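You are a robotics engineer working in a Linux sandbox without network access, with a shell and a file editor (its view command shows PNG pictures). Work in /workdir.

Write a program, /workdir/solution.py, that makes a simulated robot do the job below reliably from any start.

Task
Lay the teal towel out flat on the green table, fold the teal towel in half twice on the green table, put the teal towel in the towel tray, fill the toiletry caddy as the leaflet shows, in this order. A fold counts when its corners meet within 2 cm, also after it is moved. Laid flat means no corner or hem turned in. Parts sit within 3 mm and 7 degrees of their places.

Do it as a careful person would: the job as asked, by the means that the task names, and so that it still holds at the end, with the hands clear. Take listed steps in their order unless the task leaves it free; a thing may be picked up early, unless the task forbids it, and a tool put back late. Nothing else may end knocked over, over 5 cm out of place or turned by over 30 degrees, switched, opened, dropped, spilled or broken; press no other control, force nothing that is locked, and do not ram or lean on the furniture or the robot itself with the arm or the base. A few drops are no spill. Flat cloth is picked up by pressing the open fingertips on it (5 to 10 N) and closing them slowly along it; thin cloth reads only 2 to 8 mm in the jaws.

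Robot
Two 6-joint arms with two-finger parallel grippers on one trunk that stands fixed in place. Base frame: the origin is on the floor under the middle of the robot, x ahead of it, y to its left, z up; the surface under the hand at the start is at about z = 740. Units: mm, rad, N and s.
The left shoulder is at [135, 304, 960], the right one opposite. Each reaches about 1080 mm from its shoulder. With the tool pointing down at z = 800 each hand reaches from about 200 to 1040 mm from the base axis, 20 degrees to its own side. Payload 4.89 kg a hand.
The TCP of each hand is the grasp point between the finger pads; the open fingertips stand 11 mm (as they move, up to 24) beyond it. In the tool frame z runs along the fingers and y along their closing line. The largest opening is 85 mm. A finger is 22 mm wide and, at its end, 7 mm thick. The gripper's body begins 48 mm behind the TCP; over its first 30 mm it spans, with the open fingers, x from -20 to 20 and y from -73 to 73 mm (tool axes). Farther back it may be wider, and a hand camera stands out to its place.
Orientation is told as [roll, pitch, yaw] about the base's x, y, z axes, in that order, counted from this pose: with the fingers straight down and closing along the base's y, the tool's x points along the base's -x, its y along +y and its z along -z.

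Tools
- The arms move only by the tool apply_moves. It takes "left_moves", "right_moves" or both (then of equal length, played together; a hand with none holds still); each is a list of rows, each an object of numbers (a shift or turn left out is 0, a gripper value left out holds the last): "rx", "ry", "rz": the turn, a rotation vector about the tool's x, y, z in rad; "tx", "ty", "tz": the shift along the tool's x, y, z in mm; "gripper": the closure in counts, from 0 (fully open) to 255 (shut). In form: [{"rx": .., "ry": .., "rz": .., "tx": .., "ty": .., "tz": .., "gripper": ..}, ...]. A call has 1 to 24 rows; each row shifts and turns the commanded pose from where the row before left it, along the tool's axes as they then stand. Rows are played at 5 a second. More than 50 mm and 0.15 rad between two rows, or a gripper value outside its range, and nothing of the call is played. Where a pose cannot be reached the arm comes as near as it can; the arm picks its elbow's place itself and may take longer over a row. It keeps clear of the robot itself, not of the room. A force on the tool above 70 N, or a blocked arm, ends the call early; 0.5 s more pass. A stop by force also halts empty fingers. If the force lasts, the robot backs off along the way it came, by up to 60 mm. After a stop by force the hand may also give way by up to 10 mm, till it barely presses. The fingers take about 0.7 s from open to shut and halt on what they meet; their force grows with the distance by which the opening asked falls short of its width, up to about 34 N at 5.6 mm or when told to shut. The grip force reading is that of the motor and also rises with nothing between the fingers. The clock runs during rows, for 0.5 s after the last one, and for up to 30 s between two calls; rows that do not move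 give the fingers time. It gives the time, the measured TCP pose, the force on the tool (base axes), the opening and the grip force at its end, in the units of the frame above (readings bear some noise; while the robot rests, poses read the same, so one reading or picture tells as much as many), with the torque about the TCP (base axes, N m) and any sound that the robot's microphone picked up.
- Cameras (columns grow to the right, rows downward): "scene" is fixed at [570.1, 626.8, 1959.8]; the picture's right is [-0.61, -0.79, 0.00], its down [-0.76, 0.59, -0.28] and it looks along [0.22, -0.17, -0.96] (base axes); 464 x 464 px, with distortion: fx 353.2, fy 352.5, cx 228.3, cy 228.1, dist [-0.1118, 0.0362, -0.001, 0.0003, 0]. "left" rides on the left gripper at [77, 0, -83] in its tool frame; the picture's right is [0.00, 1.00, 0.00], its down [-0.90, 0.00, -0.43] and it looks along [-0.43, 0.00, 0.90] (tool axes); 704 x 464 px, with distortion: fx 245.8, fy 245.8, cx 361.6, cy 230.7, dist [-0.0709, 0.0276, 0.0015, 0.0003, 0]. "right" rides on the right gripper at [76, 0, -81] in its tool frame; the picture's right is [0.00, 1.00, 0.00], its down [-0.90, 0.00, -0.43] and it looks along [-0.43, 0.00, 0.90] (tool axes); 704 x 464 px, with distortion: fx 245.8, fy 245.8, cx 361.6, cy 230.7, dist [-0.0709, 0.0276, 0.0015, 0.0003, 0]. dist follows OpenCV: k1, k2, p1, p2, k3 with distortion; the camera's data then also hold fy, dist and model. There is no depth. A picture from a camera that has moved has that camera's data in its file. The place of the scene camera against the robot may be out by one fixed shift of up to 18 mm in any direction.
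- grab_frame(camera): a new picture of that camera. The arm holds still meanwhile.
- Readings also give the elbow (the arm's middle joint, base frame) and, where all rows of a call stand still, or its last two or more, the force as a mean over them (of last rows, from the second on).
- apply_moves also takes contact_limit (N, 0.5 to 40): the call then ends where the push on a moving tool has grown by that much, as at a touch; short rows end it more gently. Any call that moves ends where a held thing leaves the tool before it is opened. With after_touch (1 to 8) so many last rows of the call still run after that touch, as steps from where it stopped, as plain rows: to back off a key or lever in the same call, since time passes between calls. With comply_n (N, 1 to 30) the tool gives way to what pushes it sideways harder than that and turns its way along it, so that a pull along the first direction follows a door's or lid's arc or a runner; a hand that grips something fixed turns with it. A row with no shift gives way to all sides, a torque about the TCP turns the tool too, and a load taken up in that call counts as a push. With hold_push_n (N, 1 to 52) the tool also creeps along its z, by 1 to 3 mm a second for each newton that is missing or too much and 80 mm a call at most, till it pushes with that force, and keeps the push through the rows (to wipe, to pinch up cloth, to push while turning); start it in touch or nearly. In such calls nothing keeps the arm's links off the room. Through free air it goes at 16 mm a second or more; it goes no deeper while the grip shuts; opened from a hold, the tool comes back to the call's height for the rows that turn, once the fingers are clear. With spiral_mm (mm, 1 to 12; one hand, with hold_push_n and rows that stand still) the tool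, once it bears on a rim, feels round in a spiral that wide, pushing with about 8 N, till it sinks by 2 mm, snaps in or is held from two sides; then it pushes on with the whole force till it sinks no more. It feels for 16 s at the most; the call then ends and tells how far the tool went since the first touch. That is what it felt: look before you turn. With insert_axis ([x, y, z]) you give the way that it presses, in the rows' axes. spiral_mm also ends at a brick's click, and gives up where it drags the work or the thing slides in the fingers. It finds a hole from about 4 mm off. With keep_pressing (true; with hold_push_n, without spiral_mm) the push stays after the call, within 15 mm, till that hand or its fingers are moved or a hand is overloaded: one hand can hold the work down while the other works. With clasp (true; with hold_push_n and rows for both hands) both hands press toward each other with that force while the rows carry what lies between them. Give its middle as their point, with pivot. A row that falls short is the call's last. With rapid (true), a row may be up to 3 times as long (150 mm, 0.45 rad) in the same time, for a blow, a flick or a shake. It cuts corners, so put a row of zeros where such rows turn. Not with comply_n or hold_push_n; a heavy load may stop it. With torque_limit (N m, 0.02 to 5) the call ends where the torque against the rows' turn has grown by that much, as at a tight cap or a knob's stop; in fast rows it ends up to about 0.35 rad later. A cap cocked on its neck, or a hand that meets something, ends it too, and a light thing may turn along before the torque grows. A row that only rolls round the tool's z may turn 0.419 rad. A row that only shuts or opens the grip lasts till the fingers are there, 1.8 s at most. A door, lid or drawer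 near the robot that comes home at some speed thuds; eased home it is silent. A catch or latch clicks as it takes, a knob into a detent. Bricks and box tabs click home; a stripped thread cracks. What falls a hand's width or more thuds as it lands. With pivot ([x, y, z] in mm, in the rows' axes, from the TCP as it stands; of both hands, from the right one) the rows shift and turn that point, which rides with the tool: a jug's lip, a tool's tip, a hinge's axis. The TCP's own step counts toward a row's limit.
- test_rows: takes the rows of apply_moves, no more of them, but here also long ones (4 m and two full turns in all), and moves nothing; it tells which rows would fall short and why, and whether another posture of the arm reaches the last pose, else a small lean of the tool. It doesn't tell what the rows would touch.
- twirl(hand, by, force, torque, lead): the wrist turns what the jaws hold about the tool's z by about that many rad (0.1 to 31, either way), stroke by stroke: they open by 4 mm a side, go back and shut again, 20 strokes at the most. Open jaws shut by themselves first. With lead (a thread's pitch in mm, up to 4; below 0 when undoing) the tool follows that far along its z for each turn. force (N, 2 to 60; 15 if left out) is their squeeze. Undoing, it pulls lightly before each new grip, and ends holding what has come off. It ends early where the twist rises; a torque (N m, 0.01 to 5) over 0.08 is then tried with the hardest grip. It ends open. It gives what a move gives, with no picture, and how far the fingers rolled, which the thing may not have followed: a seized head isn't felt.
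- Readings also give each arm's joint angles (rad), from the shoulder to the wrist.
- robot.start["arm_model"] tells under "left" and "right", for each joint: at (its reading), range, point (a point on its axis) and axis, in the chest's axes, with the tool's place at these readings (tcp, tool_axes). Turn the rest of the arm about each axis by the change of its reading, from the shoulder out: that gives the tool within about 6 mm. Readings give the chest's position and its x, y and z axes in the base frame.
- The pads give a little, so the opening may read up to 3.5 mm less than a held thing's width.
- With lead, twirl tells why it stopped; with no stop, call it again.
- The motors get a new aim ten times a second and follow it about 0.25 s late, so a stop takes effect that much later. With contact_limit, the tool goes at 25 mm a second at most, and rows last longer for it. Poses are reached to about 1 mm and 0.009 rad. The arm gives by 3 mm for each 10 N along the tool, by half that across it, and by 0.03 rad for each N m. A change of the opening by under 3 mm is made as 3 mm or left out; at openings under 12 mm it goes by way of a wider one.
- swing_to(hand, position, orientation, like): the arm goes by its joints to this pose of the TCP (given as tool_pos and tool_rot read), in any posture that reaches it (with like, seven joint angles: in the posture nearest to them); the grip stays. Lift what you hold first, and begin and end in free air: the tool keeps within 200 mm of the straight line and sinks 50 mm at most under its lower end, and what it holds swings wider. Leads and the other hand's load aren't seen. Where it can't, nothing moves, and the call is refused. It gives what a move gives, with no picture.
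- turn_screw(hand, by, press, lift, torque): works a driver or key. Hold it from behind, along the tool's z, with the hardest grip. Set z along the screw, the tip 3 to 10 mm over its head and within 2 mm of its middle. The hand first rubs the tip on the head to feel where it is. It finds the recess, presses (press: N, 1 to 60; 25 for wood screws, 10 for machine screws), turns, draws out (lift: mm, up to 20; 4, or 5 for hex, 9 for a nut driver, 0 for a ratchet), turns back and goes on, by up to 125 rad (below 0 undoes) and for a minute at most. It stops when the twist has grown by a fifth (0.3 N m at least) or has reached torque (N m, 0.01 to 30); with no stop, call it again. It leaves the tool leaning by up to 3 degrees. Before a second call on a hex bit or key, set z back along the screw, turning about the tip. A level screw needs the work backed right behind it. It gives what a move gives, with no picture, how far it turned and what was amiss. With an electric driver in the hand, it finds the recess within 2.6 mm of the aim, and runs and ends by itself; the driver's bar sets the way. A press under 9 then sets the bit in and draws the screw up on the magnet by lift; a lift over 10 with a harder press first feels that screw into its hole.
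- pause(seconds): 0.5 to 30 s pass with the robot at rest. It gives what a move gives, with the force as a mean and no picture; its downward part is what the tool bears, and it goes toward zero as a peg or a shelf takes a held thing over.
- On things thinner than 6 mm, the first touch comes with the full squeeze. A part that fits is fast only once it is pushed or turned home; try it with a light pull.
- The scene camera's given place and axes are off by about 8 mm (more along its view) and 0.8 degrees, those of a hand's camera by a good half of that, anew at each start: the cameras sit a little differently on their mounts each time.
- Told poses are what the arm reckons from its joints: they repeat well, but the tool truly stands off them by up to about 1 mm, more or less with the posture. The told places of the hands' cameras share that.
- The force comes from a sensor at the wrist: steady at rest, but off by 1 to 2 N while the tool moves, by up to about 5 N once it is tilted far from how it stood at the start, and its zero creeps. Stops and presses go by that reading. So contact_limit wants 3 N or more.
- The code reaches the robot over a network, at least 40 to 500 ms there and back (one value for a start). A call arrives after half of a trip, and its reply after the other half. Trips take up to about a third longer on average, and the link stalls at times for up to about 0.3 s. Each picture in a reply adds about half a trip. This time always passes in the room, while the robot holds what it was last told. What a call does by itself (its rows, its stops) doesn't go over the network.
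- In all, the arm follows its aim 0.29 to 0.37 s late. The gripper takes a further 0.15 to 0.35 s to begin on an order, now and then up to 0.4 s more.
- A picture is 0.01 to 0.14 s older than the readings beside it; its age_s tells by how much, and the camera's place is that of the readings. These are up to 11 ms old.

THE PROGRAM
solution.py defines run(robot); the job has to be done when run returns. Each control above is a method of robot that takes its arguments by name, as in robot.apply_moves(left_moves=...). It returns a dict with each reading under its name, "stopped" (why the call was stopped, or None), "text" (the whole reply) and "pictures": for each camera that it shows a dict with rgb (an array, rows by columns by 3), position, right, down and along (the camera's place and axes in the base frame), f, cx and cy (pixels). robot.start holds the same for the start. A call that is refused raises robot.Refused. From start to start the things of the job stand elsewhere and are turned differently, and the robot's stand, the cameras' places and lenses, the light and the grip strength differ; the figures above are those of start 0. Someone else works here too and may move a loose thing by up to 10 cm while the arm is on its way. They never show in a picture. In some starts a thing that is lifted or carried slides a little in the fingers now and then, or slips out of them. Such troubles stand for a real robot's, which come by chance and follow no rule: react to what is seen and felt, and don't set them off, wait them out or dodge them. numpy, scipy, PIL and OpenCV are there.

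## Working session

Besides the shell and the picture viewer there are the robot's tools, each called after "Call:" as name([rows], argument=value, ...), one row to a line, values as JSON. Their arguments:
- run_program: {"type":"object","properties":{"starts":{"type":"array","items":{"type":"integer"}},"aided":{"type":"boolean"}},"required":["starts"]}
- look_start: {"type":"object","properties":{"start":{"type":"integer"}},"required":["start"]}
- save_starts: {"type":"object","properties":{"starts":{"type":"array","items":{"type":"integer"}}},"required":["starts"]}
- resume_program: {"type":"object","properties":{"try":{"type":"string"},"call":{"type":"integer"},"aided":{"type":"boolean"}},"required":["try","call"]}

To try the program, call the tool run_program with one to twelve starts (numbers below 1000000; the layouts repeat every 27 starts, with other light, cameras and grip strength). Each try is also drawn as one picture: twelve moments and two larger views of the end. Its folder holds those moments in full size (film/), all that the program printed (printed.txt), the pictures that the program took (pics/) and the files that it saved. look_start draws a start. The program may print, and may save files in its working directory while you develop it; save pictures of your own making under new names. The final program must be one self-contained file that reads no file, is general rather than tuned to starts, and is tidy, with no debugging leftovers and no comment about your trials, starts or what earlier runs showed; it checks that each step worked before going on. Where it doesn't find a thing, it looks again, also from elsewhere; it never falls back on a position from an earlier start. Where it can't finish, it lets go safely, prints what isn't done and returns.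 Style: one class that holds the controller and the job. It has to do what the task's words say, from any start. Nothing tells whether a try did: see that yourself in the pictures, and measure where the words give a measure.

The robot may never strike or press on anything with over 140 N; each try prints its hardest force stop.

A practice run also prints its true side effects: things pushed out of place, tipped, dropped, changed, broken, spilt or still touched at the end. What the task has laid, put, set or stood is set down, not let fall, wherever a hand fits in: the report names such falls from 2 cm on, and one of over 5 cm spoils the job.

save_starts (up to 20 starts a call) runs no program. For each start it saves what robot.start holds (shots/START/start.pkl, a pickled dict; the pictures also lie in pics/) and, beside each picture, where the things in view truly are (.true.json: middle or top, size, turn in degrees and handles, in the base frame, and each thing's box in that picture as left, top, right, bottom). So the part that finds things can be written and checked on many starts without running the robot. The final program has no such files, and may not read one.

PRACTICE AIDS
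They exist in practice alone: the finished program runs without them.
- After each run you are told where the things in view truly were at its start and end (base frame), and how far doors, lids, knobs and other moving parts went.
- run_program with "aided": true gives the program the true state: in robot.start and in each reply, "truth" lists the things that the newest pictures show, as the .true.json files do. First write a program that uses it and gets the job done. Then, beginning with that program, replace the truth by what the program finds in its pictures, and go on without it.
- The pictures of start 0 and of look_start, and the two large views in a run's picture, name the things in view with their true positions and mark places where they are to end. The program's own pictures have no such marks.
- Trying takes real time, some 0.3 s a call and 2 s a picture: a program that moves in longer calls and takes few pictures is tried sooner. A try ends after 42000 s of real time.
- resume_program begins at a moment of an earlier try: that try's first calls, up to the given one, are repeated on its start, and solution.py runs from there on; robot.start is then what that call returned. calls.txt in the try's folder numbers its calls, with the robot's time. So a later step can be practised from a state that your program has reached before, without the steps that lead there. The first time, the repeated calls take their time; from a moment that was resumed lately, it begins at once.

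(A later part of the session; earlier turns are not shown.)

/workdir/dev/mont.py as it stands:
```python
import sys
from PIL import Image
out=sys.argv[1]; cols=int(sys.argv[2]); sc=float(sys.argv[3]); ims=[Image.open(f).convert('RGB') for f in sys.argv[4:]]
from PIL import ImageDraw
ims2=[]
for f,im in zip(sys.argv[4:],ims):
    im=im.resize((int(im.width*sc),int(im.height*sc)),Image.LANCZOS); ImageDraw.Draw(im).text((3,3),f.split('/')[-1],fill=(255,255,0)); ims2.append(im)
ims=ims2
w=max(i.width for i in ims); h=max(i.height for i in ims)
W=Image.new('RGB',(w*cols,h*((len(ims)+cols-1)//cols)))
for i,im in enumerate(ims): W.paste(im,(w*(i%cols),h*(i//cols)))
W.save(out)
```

Call:
resume_program(try="018_start0", call=112, aided=true)

```text
start 0: the program ran to its end; ended at 251 s after 21 calls; force stops 0; side effects: none; picture: runs/019_start0/film.png
truly, at the start (base frame, mm): teal towel middle [816.0, 455.0, 764.0], its own corners [[929.0, 456.0, 743.0], [792.0, 402.0, 742.0], [774.0, 332.0, 749.0], [836.0, 606.0, 746.0]], 26% lying open; green table top [958.0, 315.0, 740.0], turned -135.0 degrees; towel tray inside top [1087.0, 709.0, 746.0], turned -140.0 degrees; toiletry caddy middle [656.0, 150.0, 759.0], turned -135.0 degrees; shampoo bottle middle [634.0, 284.0, 787.0], turned -135.0 degrees; conditioner bottle middle [497.0, 162.0, 787.0], turned -158.0 degrees; shower gel bottle middle [578.0, 228.0, 787.0], turned -135.0 degrees; body lotion bottle middle [460.0, 209.0, 787.0], turned -175.0 degrees; soap dish middle [585.0, 333.0, 759.0], turned -135.0 degrees; lavender soap middle [535.0, 383.0, 758.0], turned -135.0 degrees; cotton bud pot middle [533.0, 260.0, 774.0], turned -112.0 degrees; pot lid middle [456.0, 320.0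, 757.0], turned -138.0 degrees; lip balm tin middle [400.0, 268.0, 760.0], turned -82.0 degrees; toiletries board middle [580.0, 226.0, 744.0], turned -135.0 degrees
truly, at the end (base frame, mm): teal towel middle [1072.0, 704.0, 764.0], its own corners [[966.0, 745.0, 767.0], [960.0, 736.0, 759.0], [965.0, 721.0, 751.0], [977.0, 732.0, 749.0]], 24% lying open; green table top [958.0, 315.0, 740.0], turned -135.0 degrees; towel tray inside top [1087.0, 709.0, 746.0], turned -140.0 degrees; toiletry caddy middle [656.0, 150.0, 759.0], turned -135.0 degrees; shampoo bottle middle [634.0, 284.0, 787.0], turned -135.0 degrees; conditioner bottle middle [497.0, 162.0, 787.0], turned -158.0 degrees; shower gel bottle middle [578.0, 228.0, 787.0], turned -135.0 degrees; body lotion bottle middle [460.0, 209.0, 787.0], turned -175.0 degrees; soap dish middle [585.0, 333.0, 759.0], turned -135.0 degrees; lavender soap middle [535.0, 383.0, 758.0], turned -135.0 degrees; cotton bud pot middle [533.0, 260.0, 774.0], turned -112.0 degrees; pot lid middle [456.0, 320.0, 757.0], turned -138.0 degrees; lip balm tin middle [400.0, 268.0, 760.0], turned -82.0 degrees; towel tray middle [1087.0, 709.0, 754.0], turned -140.0 degrees; toiletries board middle [580.0, 226.0, 744.0], turned -135.0 degrees
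#1  (20,-448,759) (18,-456,741) (17,-454,736) (13,-443,734) open 0.27 top 766.0 sides [19, 5, 11, 26]
   left [ -75. -439.  762.] F [-0.7, -4.1, 3.6] open 10.8 gf 33.9
#6 clamped (17,-450,759) (12,-457,739) (9,-455,734) (8,-447,733) open 0.27 top 773.0 sides [22, 6, 7, 27]
   left [ -75. -370.  939.] F [-0.3, -4.5, 0.8] open 10.3 gf 34.4
#8 lifted (-19,-407,898) (-26,-416,896) (-37,-416,889) (-60,-407,879) open 0.16 top 949.0 sides [12, 13, 26, 45]
   hull [[-170.0, -313.0, 815.0], [21.0, -307.0, 829.0], [-26.0, -416.0, 895.0], [-134.0, -416.0, 901.0]] [ -76. -342.  877.]
[ 369.81684656 -187.38329701]
tip [ 317.89008499 -201.96449836]
#11 over tray (371,-267,914) (363,-261,901) (349,-242,895) (348,-199,878) open 0.15 top 956.0 sides [16, 24, 45, 79]
   hull [[395.0, -94.0, 810.0], [486.0, -195.0, 847.0], [371.0, -267.0, 913.0], [322.0, -145.0, 917.0]] [ 407. -178.  879.]
#14 half down (343,-272,813) (339,-269,798) (322,-242,791) (329,-216,774) open 0.17 top 858.0 sides [15, 32, 31, 70]
   hull [[407.0, -97.0, 750.0], [465.0, -252.0, 749.0], [342.0, -272.0, 813.0], [298.0, -150.0, 808.0]] [ 390. -184.  790.]
#17 down (310,-299,781) (298,-291,755) (291,-279,754) (308,-279,749) open 0.23 top 807.0 sides [29, 14, 17, 37]
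   left [ 299. -207.  796.] F [-1.0, -2.1, 0.9] open 9.2 gf 33.7
   hull [[392.0, -89.0, 749.0], [450.0, -263.0, 757.0], [298.0, -291.0, 755.0], [264.0, -134.0, 753.0]] [ 356. -195.  766.]
#18 open (308,-297,766) (298,-293,756) (291,-280,753) (308,-279,749) open 0.23 top 806.0 sides [14, 14, 16, 24]
#19 out (310,-298,767) (299,-296,759) (292,-282,751) (308,-281,749) open 0.24 top 799.0 sides [13, 17, 16, 24]
#21 tray (310,-298,767) (299,-296,759) (292,-282,751) (308,-281,749) open 0.24 top 799.0 sides [13, 17, 16, 24]
   hull [[392.0, -89.0, 749.0], [451.0, -263.0, 757.0], [299.0, -296.0, 759.0], [265.0, -128.0, 750.0]] [ 356. -194.  764.]
```

```bash
cd /workdir; R=$(ls -d runs/* | tail -1); cut -c1-220 $R/printed.txt | grep -v "off r"; python3 dev/mont.py pics/a.png 3 0.75 $(ls $R/pics/*.png | tail -9)
```

```text
#1  (20,-448,759) (18,-456,741) (17,-454,736) (13,-443,734) open 0.27 top 766.0 sides [19, 5, 11, 26]
   left [ -75. -439.  762.] F [-0.7, -4.1, 3.6] open 10.8 gf 33.9
#6 clamped (17,-450,759) (12,-457,739) (9,-455,734) (8,-447,733) open 0.27 top 773.0 sides [22, 6, 7, 27]
   left [ -75. -370.  939.] F [-0.3, -4.5, 0.8] open 10.3 gf 34.4
#8 lifted (-19,-407,898) (-26,-416,896) (-37,-416,889) (-60,-407,879) open 0.16 top 949.0 sides [12, 13, 26, 45]
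   hull [[-170.0, -313.0, 815.0], [21.0, -307.0, 829.0], [-26.0, -416.0, 895.0], [-134.0, -416.0, 901.0]] [ -76. -342.  877.]
[ 369.81684656 -187.38329701]
tip [ 317.89008499 -201.96449836]
#11 over tray (371,-267,914) (363,-261,901) (349,-242,895) (348,-199,878) open 0.15 top 956.0 sides [16, 24, 45, 79]
   hull [[395.0, -94.0, 810.0], [486.0, -195.0, 847.0], [371.0, -267.0, 913.0], [322.0, -145.0, 917.0]] [ 407. -178.  879.]
#14 half down (343,-272,813) (339,-269,798) (322,-242,791) (329,-216,774) open 0.17 top 858.0 sides [15, 32, 31, 70]
   hull [[407.0, -97.0, 750.0], [465.0, -252.0, 749.0], [342.0, -272.0, 813.0], [298.0, -150.0, 808.0]] [ 390. -184.  790.]
#17 down (310,-299,781) (298,-291,755) (291,-279,754) (308,-279,749) open 0.23 top 807.0 sides [29, 14, 17, 37]
   left [ 299. -207.  796.] F [-1.0, -2.1, 0.9] open 9.2 gf 33.7
   hull [[392.0, -89.0, 749.0], [450.0, -263.0, 757.0], [298.0, -291.0, 755.0], [264.0, -134.0, 753.0]] [ 356. -195.  766.]
#18 open (308,-297,766) (298,-293,756) (291,-280,753) (308,-279,749) open 0.23 top 806.0 sides [14, 14, 16, 24]
#19 out (310,-298,767) (299,-296,759) (292,-282,751) (308,-281,749) open 0.24 top 799.0 sides [13, 17, 16, 24]
#21 tray (310,-298,767) (299,-296,759) (292,-282,751) (308,-281,749) open 0.24 top 799.0 sides [13, 17, 16, 24]
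   hull [[392.0, -89.0, 749.0], [451.0, -263.0, 757.0], [299.0, -296.0, 759.0], [265.0, -128.0, 750.0]] [ 356. -194.  764.]
```

View /workdir/pics/a.png

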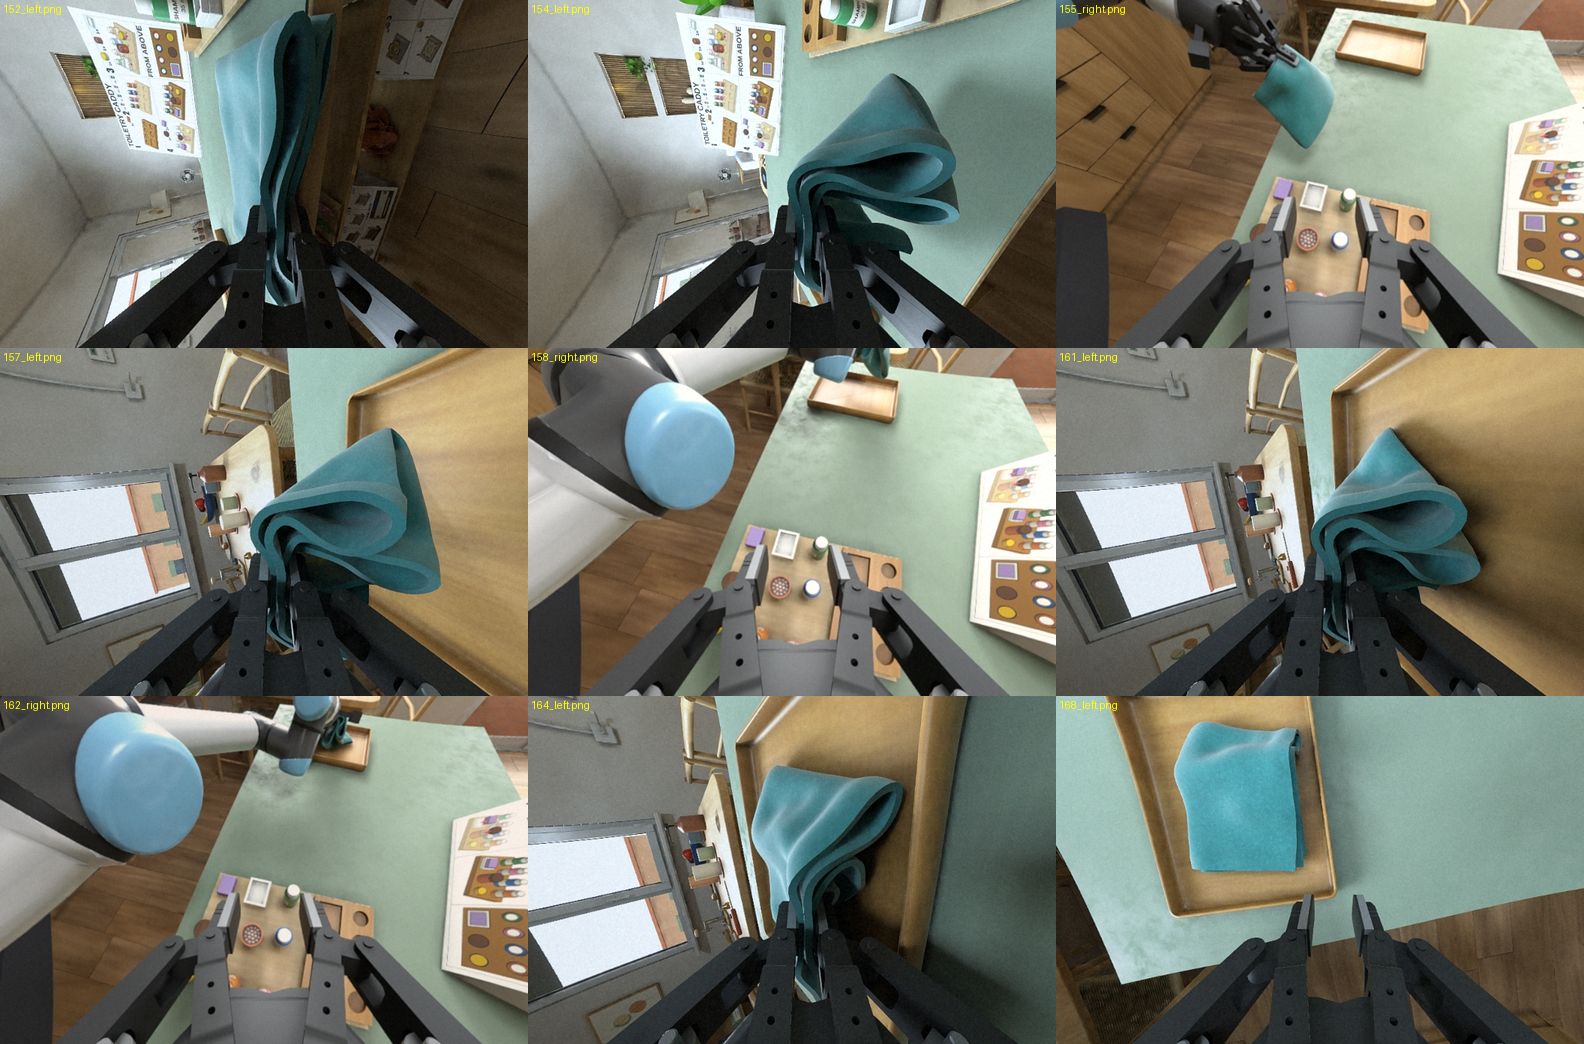

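```bash
cd /workdir; ls; ls dev runs; cat dev/base.py
```

```text
dev
pics
runs
shots
solution.py
start0
dev:
base.py
e1.py
e10.py
e11.py
e12.py
e13.py
e14.py
e15.py
e16.py
e17.py
e2.py
e3.py
e4.py
e5.py
e6.py
e7.py
e8.py
e9.py
last.sh
lay.py
map.py
mont.py
vis.py

runs:
002_start2
003_start0
004_start0
005_start0
006_start0
007_start0
008_start0
009_start0
010_start0
011_start0
012_start0
013_start0
014_start0
015_start0
016_start0
017_start0
018_start0
019_start0
import math, time, pickle, json
import numpy as np, cv2
from scipy.spatial.transform import Rotation as Rot
DOWN = np.diag([-1.0, 1.0, -1.0]); UP=np.array([0,0,1.0])
def wrap(a): return (a+math.pi)%(2*math.pi)-math.pi
def unit(a): return np.array([math.cos(a),math.sin(a)])
def attitude(yaw, lean=(0,0)):
    return (Rot.from_rotvec([lean[1],-lean[0],0])*Rot.from_rotvec([0,0,yaw])).as_matrix()@DOWN
BASES={'left':np.array([60.,420.,960.]),'right':np.array([60.,-420.,960.])}
def posture(h,p,R):
    """stretch (max 817), arm azimuth, wrist turn, height of wrist 1"""
    W=np.array(p,float)-242*R[:,2]-BASES[h]; rin=math.sqrt(max(W[0]**2+W[1]**2-134**2,1))
    a=math.atan2(W[1],W[0])+(1 if h=='left' else -1)*math.atan2(134,rin)
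    e=np.r_[unit(a),0]; n=np.array([-e[1],e[0],0]); ax=np.cross(R[:,2],n); ax/=np.linalg.norm(ax)
    w=math.atan2(np.cross(ax,-R[:,0])@-R[:,2],-ax@R[:,0])
    return math.hypot(rin-100*ax@e, W[2]-100*ax[2]), a, w, 960+W[2]-100*ax[2]
def split(h,p,R):
    z=R[:,2]; s=np.hypot(z[0],z[1]); lean=z[:2]*(math.atan2(s,-z[2])/s) if s>1e-9 else np.zeros(2)
    M=attitude(0,lean)@DOWN; M=M.T@R@DOWN; yaw=math.atan2(M[1,0],M[0,0]); _,a,w,_=posture(h,p,R)
    return np.r_[p,a+w+wrap(yaw-a-w),lean]
def azim(h,p): return math.atan2(p[1]-BASES[h][1],p[0]-BASES[h][0])
class Base:
    verbose=False
    def __init__(s, robot):
        s.robot = robot; s.last = robot.start; s.n=0; s.truth={}
        p,r=s.pic('scene')
        s.C=np.array(s.truth['green table']['top'][:2]); s.U=np.array([1,1])/2**.5; s.V=np.array([1,-1])/2**.5
    def pose(s,h): return np.array(s.last[h+'_tool_pos'],float), Rot.from_euler('xyz',s.last[h+'_tool_rot']).as_matrix()@DOWN
    def go(s, step=48.0, turn=0.145, grip=None, hold=2, **kw):
        paths = {h: kw.pop(h) for h in ('left','right') if h in kw}
        for h in paths:
            if isinstance(paths[h], tuple): paths[h]=[paths[h]]
        n = len(next(iter(paths.values())))
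        rows = {h: [] for h in paths}; cur = {h: s.pose(h) for h in paths}
        for i in range(n):
            ends={}; k=1
            for h in paths:
                p,R=paths[h][i]; R=cur[h][1] if R is None else R; p=np.array(p,float)
                a,b=split(h,*cur[h]),split(h,p,R); ends[h]=a,b; d=b-a
                k=max(k,math.ceil(np.linalg.norm(d[:3])/step),math.ceil(np.linalg.norm(d[3:])/turn))
            for h,(a,b) in ends.items():
                for j in range(1,k+1):
                    q=a+(b-a)*j/k; p,R=q[:3],attitude(q[3],q[4:]); p0,R0=cur[h]
                    row=dict(zip(('tx','ty','tz','rx','ry','rz'),map(float,np.r_[R0.T@(p-p0),Rot.from_matrix(R0.T@R).as_rotvec()])))
                    if grip is not None: row['gripper']=int(grip)
                    rows[h].append(row); cur[h]=p,R
        for h in paths: rows[h]+= [{} for _ in range(hold)]
        N=len(next(iter(rows.values())))
        for a in range(0,N,24):
            s.call('apply_moves', **{h+'_moves': rows[h][a:a+24] for h in paths}, **kw)
            if s.last['stopped']: break
        for h in paths:
            e=s.pose(h)[0]-cur[h][0]
            if np.linalg.norm(e)>4 and 'contact_limit' not in kw: print('   off',h,e.round(1),'posture',np.round(posture(h,*cur[h]),2).tolist(),s.last['text'][:200].replace('\n',' | '))
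        return s.last
    def call(s,name,**kw):
        t=time.time(); r=getattr(s.robot,name)(**kw); s.n+=1
        if 'left_tool_pos' in r:
            s.last=r; extra=r['text'].split('chest axes')[-1].split('\n')[1:]
            if extra and 'changed by as much' not in extra[0]: print('  #%d'%s.n,'stopped=',r['stopped'] is not None,' | '.join(extra)[:300])
        for t_ in r.get('truth') or []: s.truth[t_['name']]=t_
        if s.verbose: print(f'#{s.n}',name,'t',r.get('time'),'real %.1f'%(time.time()-t))
        return r
    def pic(s,c):
        r=s.call('grab_frame',camera=c); return r['pictures'][c], r
    def show(s,h):
        r=s.last; print('  ',h,s.T(s.pose(h)[0]).round(),'F',r[h+'_force'],'open',r[h+'_opening'],'gf',r[h+'_gripper_force'])
    def W(s,u,v,z): return np.r_[s.C+u*s.U+v*s.V,z]
    def T(s,p): return np.array([(p[:2]-s.C)@s.U,(p[:2]-s.C)@s.V,p[2]])
    @property
    def K(s): return np.array(s.truth['teal towel']['own_corners'])
    def uv(s,i): return s.T(s.K[i])[:2]
    def tell(s,tag=''):
        t=s.truth['teal towel']; K=s.K
        print('#%d'%s.n,tag,' '.join('(%d,%d,%d)'%tuple(s.T(k).round()) for k in K),'open',t['lies_open'],'top',t['top_z'],'sides',[int(np.linalg.norm(K[i]-K[(i+1)%4])) for i in range(4)])
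    def look(s,c='left',tag=''):
        p,r=s.pic(c); s.tell(tag); return p
    def az(s,h,u,v): return azim(h,s.W(u,v,0))
    def tip(s,h,u,v,z,yaw,lim=810,tmin=0,toward=None):
        tip=s.W(u,v,z); toward=azim(h,tip) if toward is None else toward
        for t in np.arange(tmin,1.25,0.02):
            R=attitude(yaw,t*unit(toward)); p=tip-23*R[:,2]
            if posture(h,p,R)[0]<lim: break
        return p,R
    def top(s,h,u,v,z,side=1,off=0.35,tmin=0):
        """camera on top, closing axis level"""
        hd=s.az(h,u,v)+side*off
        return s.tip(h,u,v,z,hd+math.pi,tmin=tmin,toward=hd)
    def over(s,u=-40,v=-200,h=360,tag=''):
        p,R=s.pose('left'); yaw=split('left',p,R)[3]; a=s.az('left',u,v)
        c=s.W(u,v,740+h); R=attitude(yaw,-0.3*unit(yaw)); 
        p=c-R@np.array([77,0,-83])
        for k in range(30):
            if posture('left',p,R)[0]<810: break
            p[:2]-=10*unit(a)
        s.go(left=(p,R)); return s.look('left',tag)
    def pinch(s,poses,opening=35,n=6,force=7,above=90):
        g=int(round((85-opening)/85*255))
        at=lambda z:{h:(p+[0,0,z+11*np.hypot(*R[:2,2])],R) for h,(p,R) in poses.items()}
        if above: s.go(**at(above),grip=g,hold=0)
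        s.go(**at(12),step=30,grip=g,hold=1)
        for h in poses: s.go(**{h:at(-6)[h]},step=4,contact_limit=4,hold=0)
        s.call('apply_moves',**{h+'_moves':[{'gripper':int(x)} for x in list(np.linspace(g,210,n-1))+[255]]+[{},{},{}] for h in poses},hold_push_n=force)
        for h in poses: s.show(h)
    def fingers(s,hs,opening,**kw): s.call('apply_moves',**{h+'_moves':[{'gripper':int((85-opening)/85*255)}] for h in hs},**kw)
    def release(s,hs,opening=30,up=60):
        s.fingers(hs,opening); s.go(**{h:(s.pose(h)[0]+[0,0,up],None) for h in hs},step=25,hold=0)
    def both(s,path,**kw): return s.go(**{h:[p[h] for p in path] for h in path[0]},**kw)
    def Rt(s,u,v,z,t=0): return s.top('right',u,v,z,off=0.05,tmin=t)
    def Lv(s,u,v,z,cam=0.0):
        """left hand, camera toward table azimuth cam (0: +u, pi/2: +v)"""
        return s.tip('left',u,v,z,math.pi/4-cam+math.pi)
    def zlay(s,ul,ur,v0,length,d,layers,bl,br,il,ir,off_l,off_r,zend):
        ell=length-d
        both=lambda v,z,t=0.0:dict(left=s.Lv(ul,v,741+z),right=s.Rt(ur,v,741+z,t))
        s.both([both(v0-5,ell+25,0.5)],step=35,hold=4); s.tell('hang'); s.show('left')
        sm=length/2-15
        s.both([both(v0+10,ell,0.5),both(v0+40,ell-25,0.5),both(v0+sm+15,ell-sm+5,0.4)],step=25,hold=0); s.tell('half')
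        yc=sm+15; b_=ell-sm+5
        def arc(ph,a): return yc-a*math.sin(ph), zend+(b_-zend)*math.cos(ph)
        s.both([both(v0+y,z,0.3) for y,z in (arc(p,yc-d) for p in (0.25,0.5,0.75))],step=25); s.look('left','arc'); s.look('right')
        tl,tr=s.uv(bl)+off_l,s.uv(br)+off_r
        path=[]
        for k,ph in enumerate((0.95,1.15,1.3,1.45,math.pi/2)):
            y,z=arc(ph,yc-d); f=min(1,(k+1)/3)
            ql=np.array([ul,v0+y])+f*(tl-[ul,v0+d]); qr=np.array([ur,v0+y])+f*(tr-[ur,v0+d])
            path.append(dict(left=s.Lv(*ql,741+z),right=s.Rt(*qr,741+z)))
        s.both(path,step=15); s.tell('down'); s.show('left'); s.show('right'); s.look('left')
        s.fingers(['left','right'],45); s.tell('open')
        s.go(**{h:(s.pose(h)[0]+[0,0,90],None) for h in ('left','right')},step=25,hold=0); s.tell('up')
        print('ERR left',(s.uv(il)-s.uv(bl)).round(),'right',(s.uv(ir)-s.uv(br)).round())
```

```bash
cd /workdir; cat dev/e16.py; echo ------------; cat dev/e17.py; echo -----; cat dev/vis.py; cat dev/last.sh; cat dev/mont.py
```

```text
def project(pic,P):
    d=np.asarray(P,float)-pic['position']; z=d@pic['along']; x=d@pic['right']/z; y=d@pic['down']/z
    k1,k2,p1,p2,k3=pic['dist']; r2=x*x+y*y; g=1+k1*r2+k2*r2*r2+k3*r2**3
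    xd=x*g+2*p1*x*y+p2*(r2+2*x*x); yd=y*g+p1*(r2+2*y*y)+2*p2*x*y
    out=np.stack([pic['cx']+pic['f']*xd,pic['cy']+pic['fy']*yd],-1); out[(z<=1)|(r2>4)]=-1e4; return out
def span(b,pic,u,z0,z1):
    im=cv2.GaussianBlur(pic['rgb'].astype(np.float32),(0,0),0.8)+4; t=np.log(im[...,2]/im[...,0]); v=np.arange(-430,50,0.5); out=[]
    for z,k in ((z0,0),(z1,-1)):
        q=project(pic,np.array([b.W(u,x,z) for x in v])).astype(np.float32)
        m=cv2.remap(t,q[None,:,0],q[None,:,1],cv2.INTER_LINEAR)[0]>0.42
        out.append(v[m][k] if m.any() else np.nan)
    return out

def Rq(b,u,v,z,back=0.0,t=0):
    hd=b.az('right',u,v)+0.08
    return b.tip('right',u,v,z,hd+math.pi+back,tmin=t,toward=hd,lim=813)
def Lq(b,u,v,z,back=0.0,t=0): return b.tip('left',u,v,z,math.pi/4+math.pi+back,tmin=t,toward=math.pi/4+back-math.pi/2)

def run(robot):
    b=Base(robot); b.tell()
    w=153; ur=-150; ell=270; S=145; lt=112; zend=36
    pair=lambda l,r,z:dict(left=Lq(b,*l,741+z),right=Rq(b,*r,741+z,0,.2))
    both=lambda v,z:pair((ur+w,v),(ur,v),z)
    b.both([both(-450,ell+25)],hold=3); b.both([both(-450,ell-50),both(-370,ell-60),both(-300,ell-80),both(-160,115)],step=22); b.tell('half')
    k=b.uv(2)+[0,4]; tl,tr=k+[-17,0],k+[-17-w,0]
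    at=lambda x,z:pair(tl+[0,S-x],tr+[0,S-x],z); k=12
    b.both([at(-15,lt-10+k/2)],step=20); b.look('left','back'); b.pic('right')
    b.both([at(.35*lt,.88*lt+k/2),at(.68*lt,.63*lt+k*.7),at(.865*lt,.3*lt+zend*.55)],step=20); b.look('left','mid'); b.pic('right')
    b.both([at(.96*lt,zend)],step=20); b.tell('low')
    b.fingers(['left','right'],45); b.tell('open')
    b.go(**{h:(b.pose(h)[0]+[0,0,90],None) for h in ('left','right')},step=25,hold=0); b.tell('up')
    b.go(right=b.top('right',-330,-230,1000,off=0.1,tmin=0.9))
    b.over(u=-60,v=-300,h=220,tag='fold2')
    k=np.mean([b.uv(i) for i in range(4)],0); c=k+[-95,60]; dv=-455-k[1]
    b.go(left=Lq(b,*c,820),grip=150,hold=0); b.go(left=Lq(b,*c,772),step=25,hold=1)
    b.go(left=Lq(b,*c,740),step=4,contact_limit=3.5,hold=0); b.show('left')
    b.go(left=(b.pose('left')[0]+np.r_[dv*b.V,0],None),step=12,hold_push_n=3); b.show('left'); b.tell('slid')
    b.go(left=(b.pose('left')[0]+[0,0,90],None),step=25,hold=0)
    def H(u,v,z,hd,t):
        a=math.pi/4-hd; R=attitude(a+math.pi/2,t*unit(a)); return b.W(u,v,z)-23*R[:,2],R
    k=np.mean([b.uv(i) for i in range(4)],0); hd=math.radians(120); e=unit(hd); tip=np.array([k[0]-26,-424])
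    b.go(left=[H(*(tip-60*e),880,hd,1.1),H(*(tip-75*e),753,hd,1.1)],grip=0); b.look('left','before')
    b.go(left=H(*tip,751,hd,1.1),step=15); b.look('left','at'); b.show('left')
    b.fingers(['left'],0); b.show('left'); b.look('left','clamped')
    b.go(left=[H(*(tip+20*e),830,hd,1.1),H(*(tip+70*e),960,hd,1.1),H(*(tip+70*e),1030,hd,1.1)],step=22,hold=4); b.show('left'); b.look('left','lifted'); b.pic('right')
    t=b.truth['teal towel']; print('hull',[b.T(np.array(p)).round() for p in t['corners']],b.T(np.array(t['centre'])).round())
    tr=b.T(np.array(b.truth['towel tray inside']['top']))[:2]; tau=math.radians(5); print(tr)
    hd=tau+math.radians(30); e=unit(hd); ex,ey=unit(tau),unit(tau+math.pi/2)
    tip=tr-15*ex-10*ey+(-72+31)*ex+(-100+26)*ey; print('tip',tip)
    b.go(left=H(*(tip+100*e),1020,hd,1.1),step=30,hold=4); b.look('left','over tray'); b.pic('right')
    t=b.truth['teal towel']; print('hull',[b.T(np.array(p)).round() for p in t['corners']],b.T(np.array(t['centre'])).round())
    b.go(left=[H(*(tip+110*e),950,hd,1.1),H(*(tip+75*e),870,hd,1.0)],step=15); b.look('left','half down'); b.pic('right')
    b.go(left=[H(*(tip+30*e),810,hd,.85),H(*tip,778,hd,.7)],step=15); b.look('left','down'); b.show('left')
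    b.fingers(['left'],32); b.tell('open')
    b.go(left=[H(*(tip-32*e),792,hd,.7),H(*(tip-60*e),880,hd,.7)],step=12); b.tell('out')
    b.over(u=tr[0]-60,v=tr[1]-60,h=260,tag='tray')
    t=b.truth['teal towel']; print('hull',[b.T(np.array(p)).round() for p in t['corners']],b.T(np.array(t['centre'])).round())
------------
def project(pic,P):
    d=np.asarray(P,float)-pic['position']; z=d@pic['along']; x=d@pic['right']/z; y=d@pic['down']/z
    k1,k2,p1,p2,k3=pic['dist']; r2=x*x+y*y; g=1+k1*r2+k2*r2*r2+k3*r2**3
    xd=x*g+2*p1*x*y+p2*(r2+2*x*x); yd=y*g+p1*(r2+2*y*y)+2*p2*x*y
    out=np.stack([pic['cx']+pic['f']*xd,pic['cy']+pic['fy']*yd],-1); out[(z<=1)|(r2>4)]=-1e4; return out
def span(b,pic,u,z0,z1):
    im=cv2.GaussianBlur(pic['rgb'].astype(np.float32),(0,0),0.8)+4; t=np.log(im[...,2]/im[...,0]); v=np.arange(-430,50,0.5); out=[]
    for z,k in ((z0,0),(z1,-1)):
        q=project(pic,np.array([b.W(u,x,z) for x in v])).astype(np.float32)
        m=cv2.remap(t,q[None,:,0],q[None,:,1],cv2.INTER_LINEAR)[0]>0.42
        out.append(v[m][k] if m.any() else np.nan)
    return out

def Rq(b,u,v,z,back=0.0,t=0):
    hd=b.az('right',u,v)+0.08
    return b.tip('right',u,v,z,hd+math.pi+back,tmin=t,toward=hd,lim=813)
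def Lq(b,u,v,z,back=0.0,t=0): return b.tip('left',u,v,z,math.pi/4+math.pi+back,tmin=t,toward=math.pi/4+back-math.pi/2)

def run(robot):
    b=Base(robot); b.tell()
    def H(u,v,z,hd,t):
        a=math.pi/4-hd; R=attitude(a+math.pi/2,t*unit(a)); return b.W(u,v,z)-23*R[:,2],R
    def hull():
        t=b.truth['teal towel']; print('   hull',[b.T(np.array(p)).round().tolist() for p in t['corners']],b.T(np.array(t['centre'])).round())
    k=np.mean([b.uv(i) for i in range(4)],0); hd=math.radians(90); e=unit(hd); tip=np.array([k[0]-92,-419])
    b.go(left=[H(*(tip-60*e),880,hd,1.1),H(*(tip-75*e),753,hd,1.1)],grip=0)
    b.go(left=H(*tip,751,hd,1.1),step=15)
    b.fingers(['left'],0); b.show('left'); b.look('left','clamped')
    b.go(left=[H(*(tip+15*e),810,hd,1.1),H(*(tip+70*e),900,hd,1.1),H(*(tip+70*e),930,hd,1.1)],step=15,hold=4); b.show('left'); b.look('left','lifted'); b.pic('right'); hull()
    tr=b.T(np.array(b.truth['towel tray inside']['top']))[:2]; tau=math.radians(5); print(tr)
    hd=tau+math.radians(8); e=unit(hd); ex,ey=unit(tau),unit(tau+math.pi/2)
    tip=tr-12*ex-10*ey+(-72+31)*ex; print('tip',tip)
    b.go(left=H(*(tip+85*e),930,hd,1.1),step=30,hold=4); b.look('left','over tray'); b.pic('right'); hull()
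    b.go(left=[H(*(tip+85*e),875,hd,1.1),H(*(tip+55*e),835,hd,1.1)],step=10); b.look('left','half down'); b.pic('right'); hull()
    b.go(left=[H(*(tip+20*e),800,hd,1.05),H(*tip,784,hd,1.0)],step=10); b.look('left','down'); b.show('left'); hull()
    b.fingers(['left'],28); b.tell('open')
    b.go(left=[H(*(tip-45*e),790,hd,1.0),H(*(tip-70*e),880,hd,.8)],step=12); b.tell('out')
    b.over(u=tr[0]-60,v=tr[1]-60,h=260,tag='tray'); hull()
-----
import numpy as np, cv2, json, pickle
from PIL import Image
def loadpic(png):
    d=json.load(open(png[:-4]+'.json')); d={k:(np.array(v,float) if isinstance(v,list) else v) for k,v in d.items()}
    d['rgb']=np.array(Image.open(png).convert('RGB')); return d
def project(pic,P):
    d=np.asarray(P,float)-pic['position']; z=d@pic['along']; x=d@pic['right']/z; y=d@pic['down']/z
    k1,k2,p1,p2,k3=pic['dist']; r2=x*x+y*y; g=1+k1*r2+k2*r2*r2+k3*r2**3
    xd=x*g+2*p1*x*y+p2*(r2+2*x*x); yd=y*g+p1*(r2+2*y*y)+2*p2*x*y
    out=np.stack([pic['cx']+pic['f']*xd,pic['cy']+pic['fy']*yd],-1); out[(z<=1)|(r2>4)]=-1e4; return out
def ortho(pic,C,u0,u1,v0,v1,res,z=740):
    u,v=np.meshgrid(np.arange(u0,u1,res),np.arange(v1,v0,-res)); s=2**-.5
    P=np.stack([C[0]+(u+v)*s,C[1]+(u-v)*s,np.full(u.shape,z)],-1)[:, ::-1]
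    q=project(pic,P).astype(np.float32); return cv2.remap(pic['rgb'],q[...,0],q[...,1],cv2.INTER_CUBIC)
def truth(i):
    T={}
    for c in ['scene','left','right']:
        for t in json.load(open(f'/workdir/shots/{i}/pics/000_{c}.true.json'))['things']: T[t['name']]=t
    return T
#!/bin/bash
# montage of the hand pictures of the newest run
R=${1:-$(ls -d /workdir/runs/* | tail -1)}; cols=${2:-2}; sc=${3:-0.8}
python3 /workdir/dev/mont.py /workdir/pics/a.png $cols $sc $(ls $R/pics/*.png | grep -v 000_ | grep -v "00[12]_scene")
import sys
from PIL import Image
out=sys.argv[1]; cols=int(sys.argv[2]); sc=float(sys.argv[3]); ims=[Image.open(f).convert('RGB') for f in sys.argv[4:]]
from PIL import ImageDraw
ims2=[]
for f,im in zip(sys.argv[4:],ims):
    im=im.resize((int(im.width*sc),int(im.height*sc)),Image.LANCZOS); ImageDraw.Draw(im).text((3,3),f.split('/')[-1],fill=(255,255,0)); ims2.append(im)
ims=ims2
w=max(i.width for i in ims); h=max(i.height for i in ims)
W=Image.new('RGB',(w*cols,h*((len(ims)+cols-1)//cols)))
for i,im in enumerate(ims): W.paste(im,(w*(i%cols),h*(i//cols)))
W.save(out)
```

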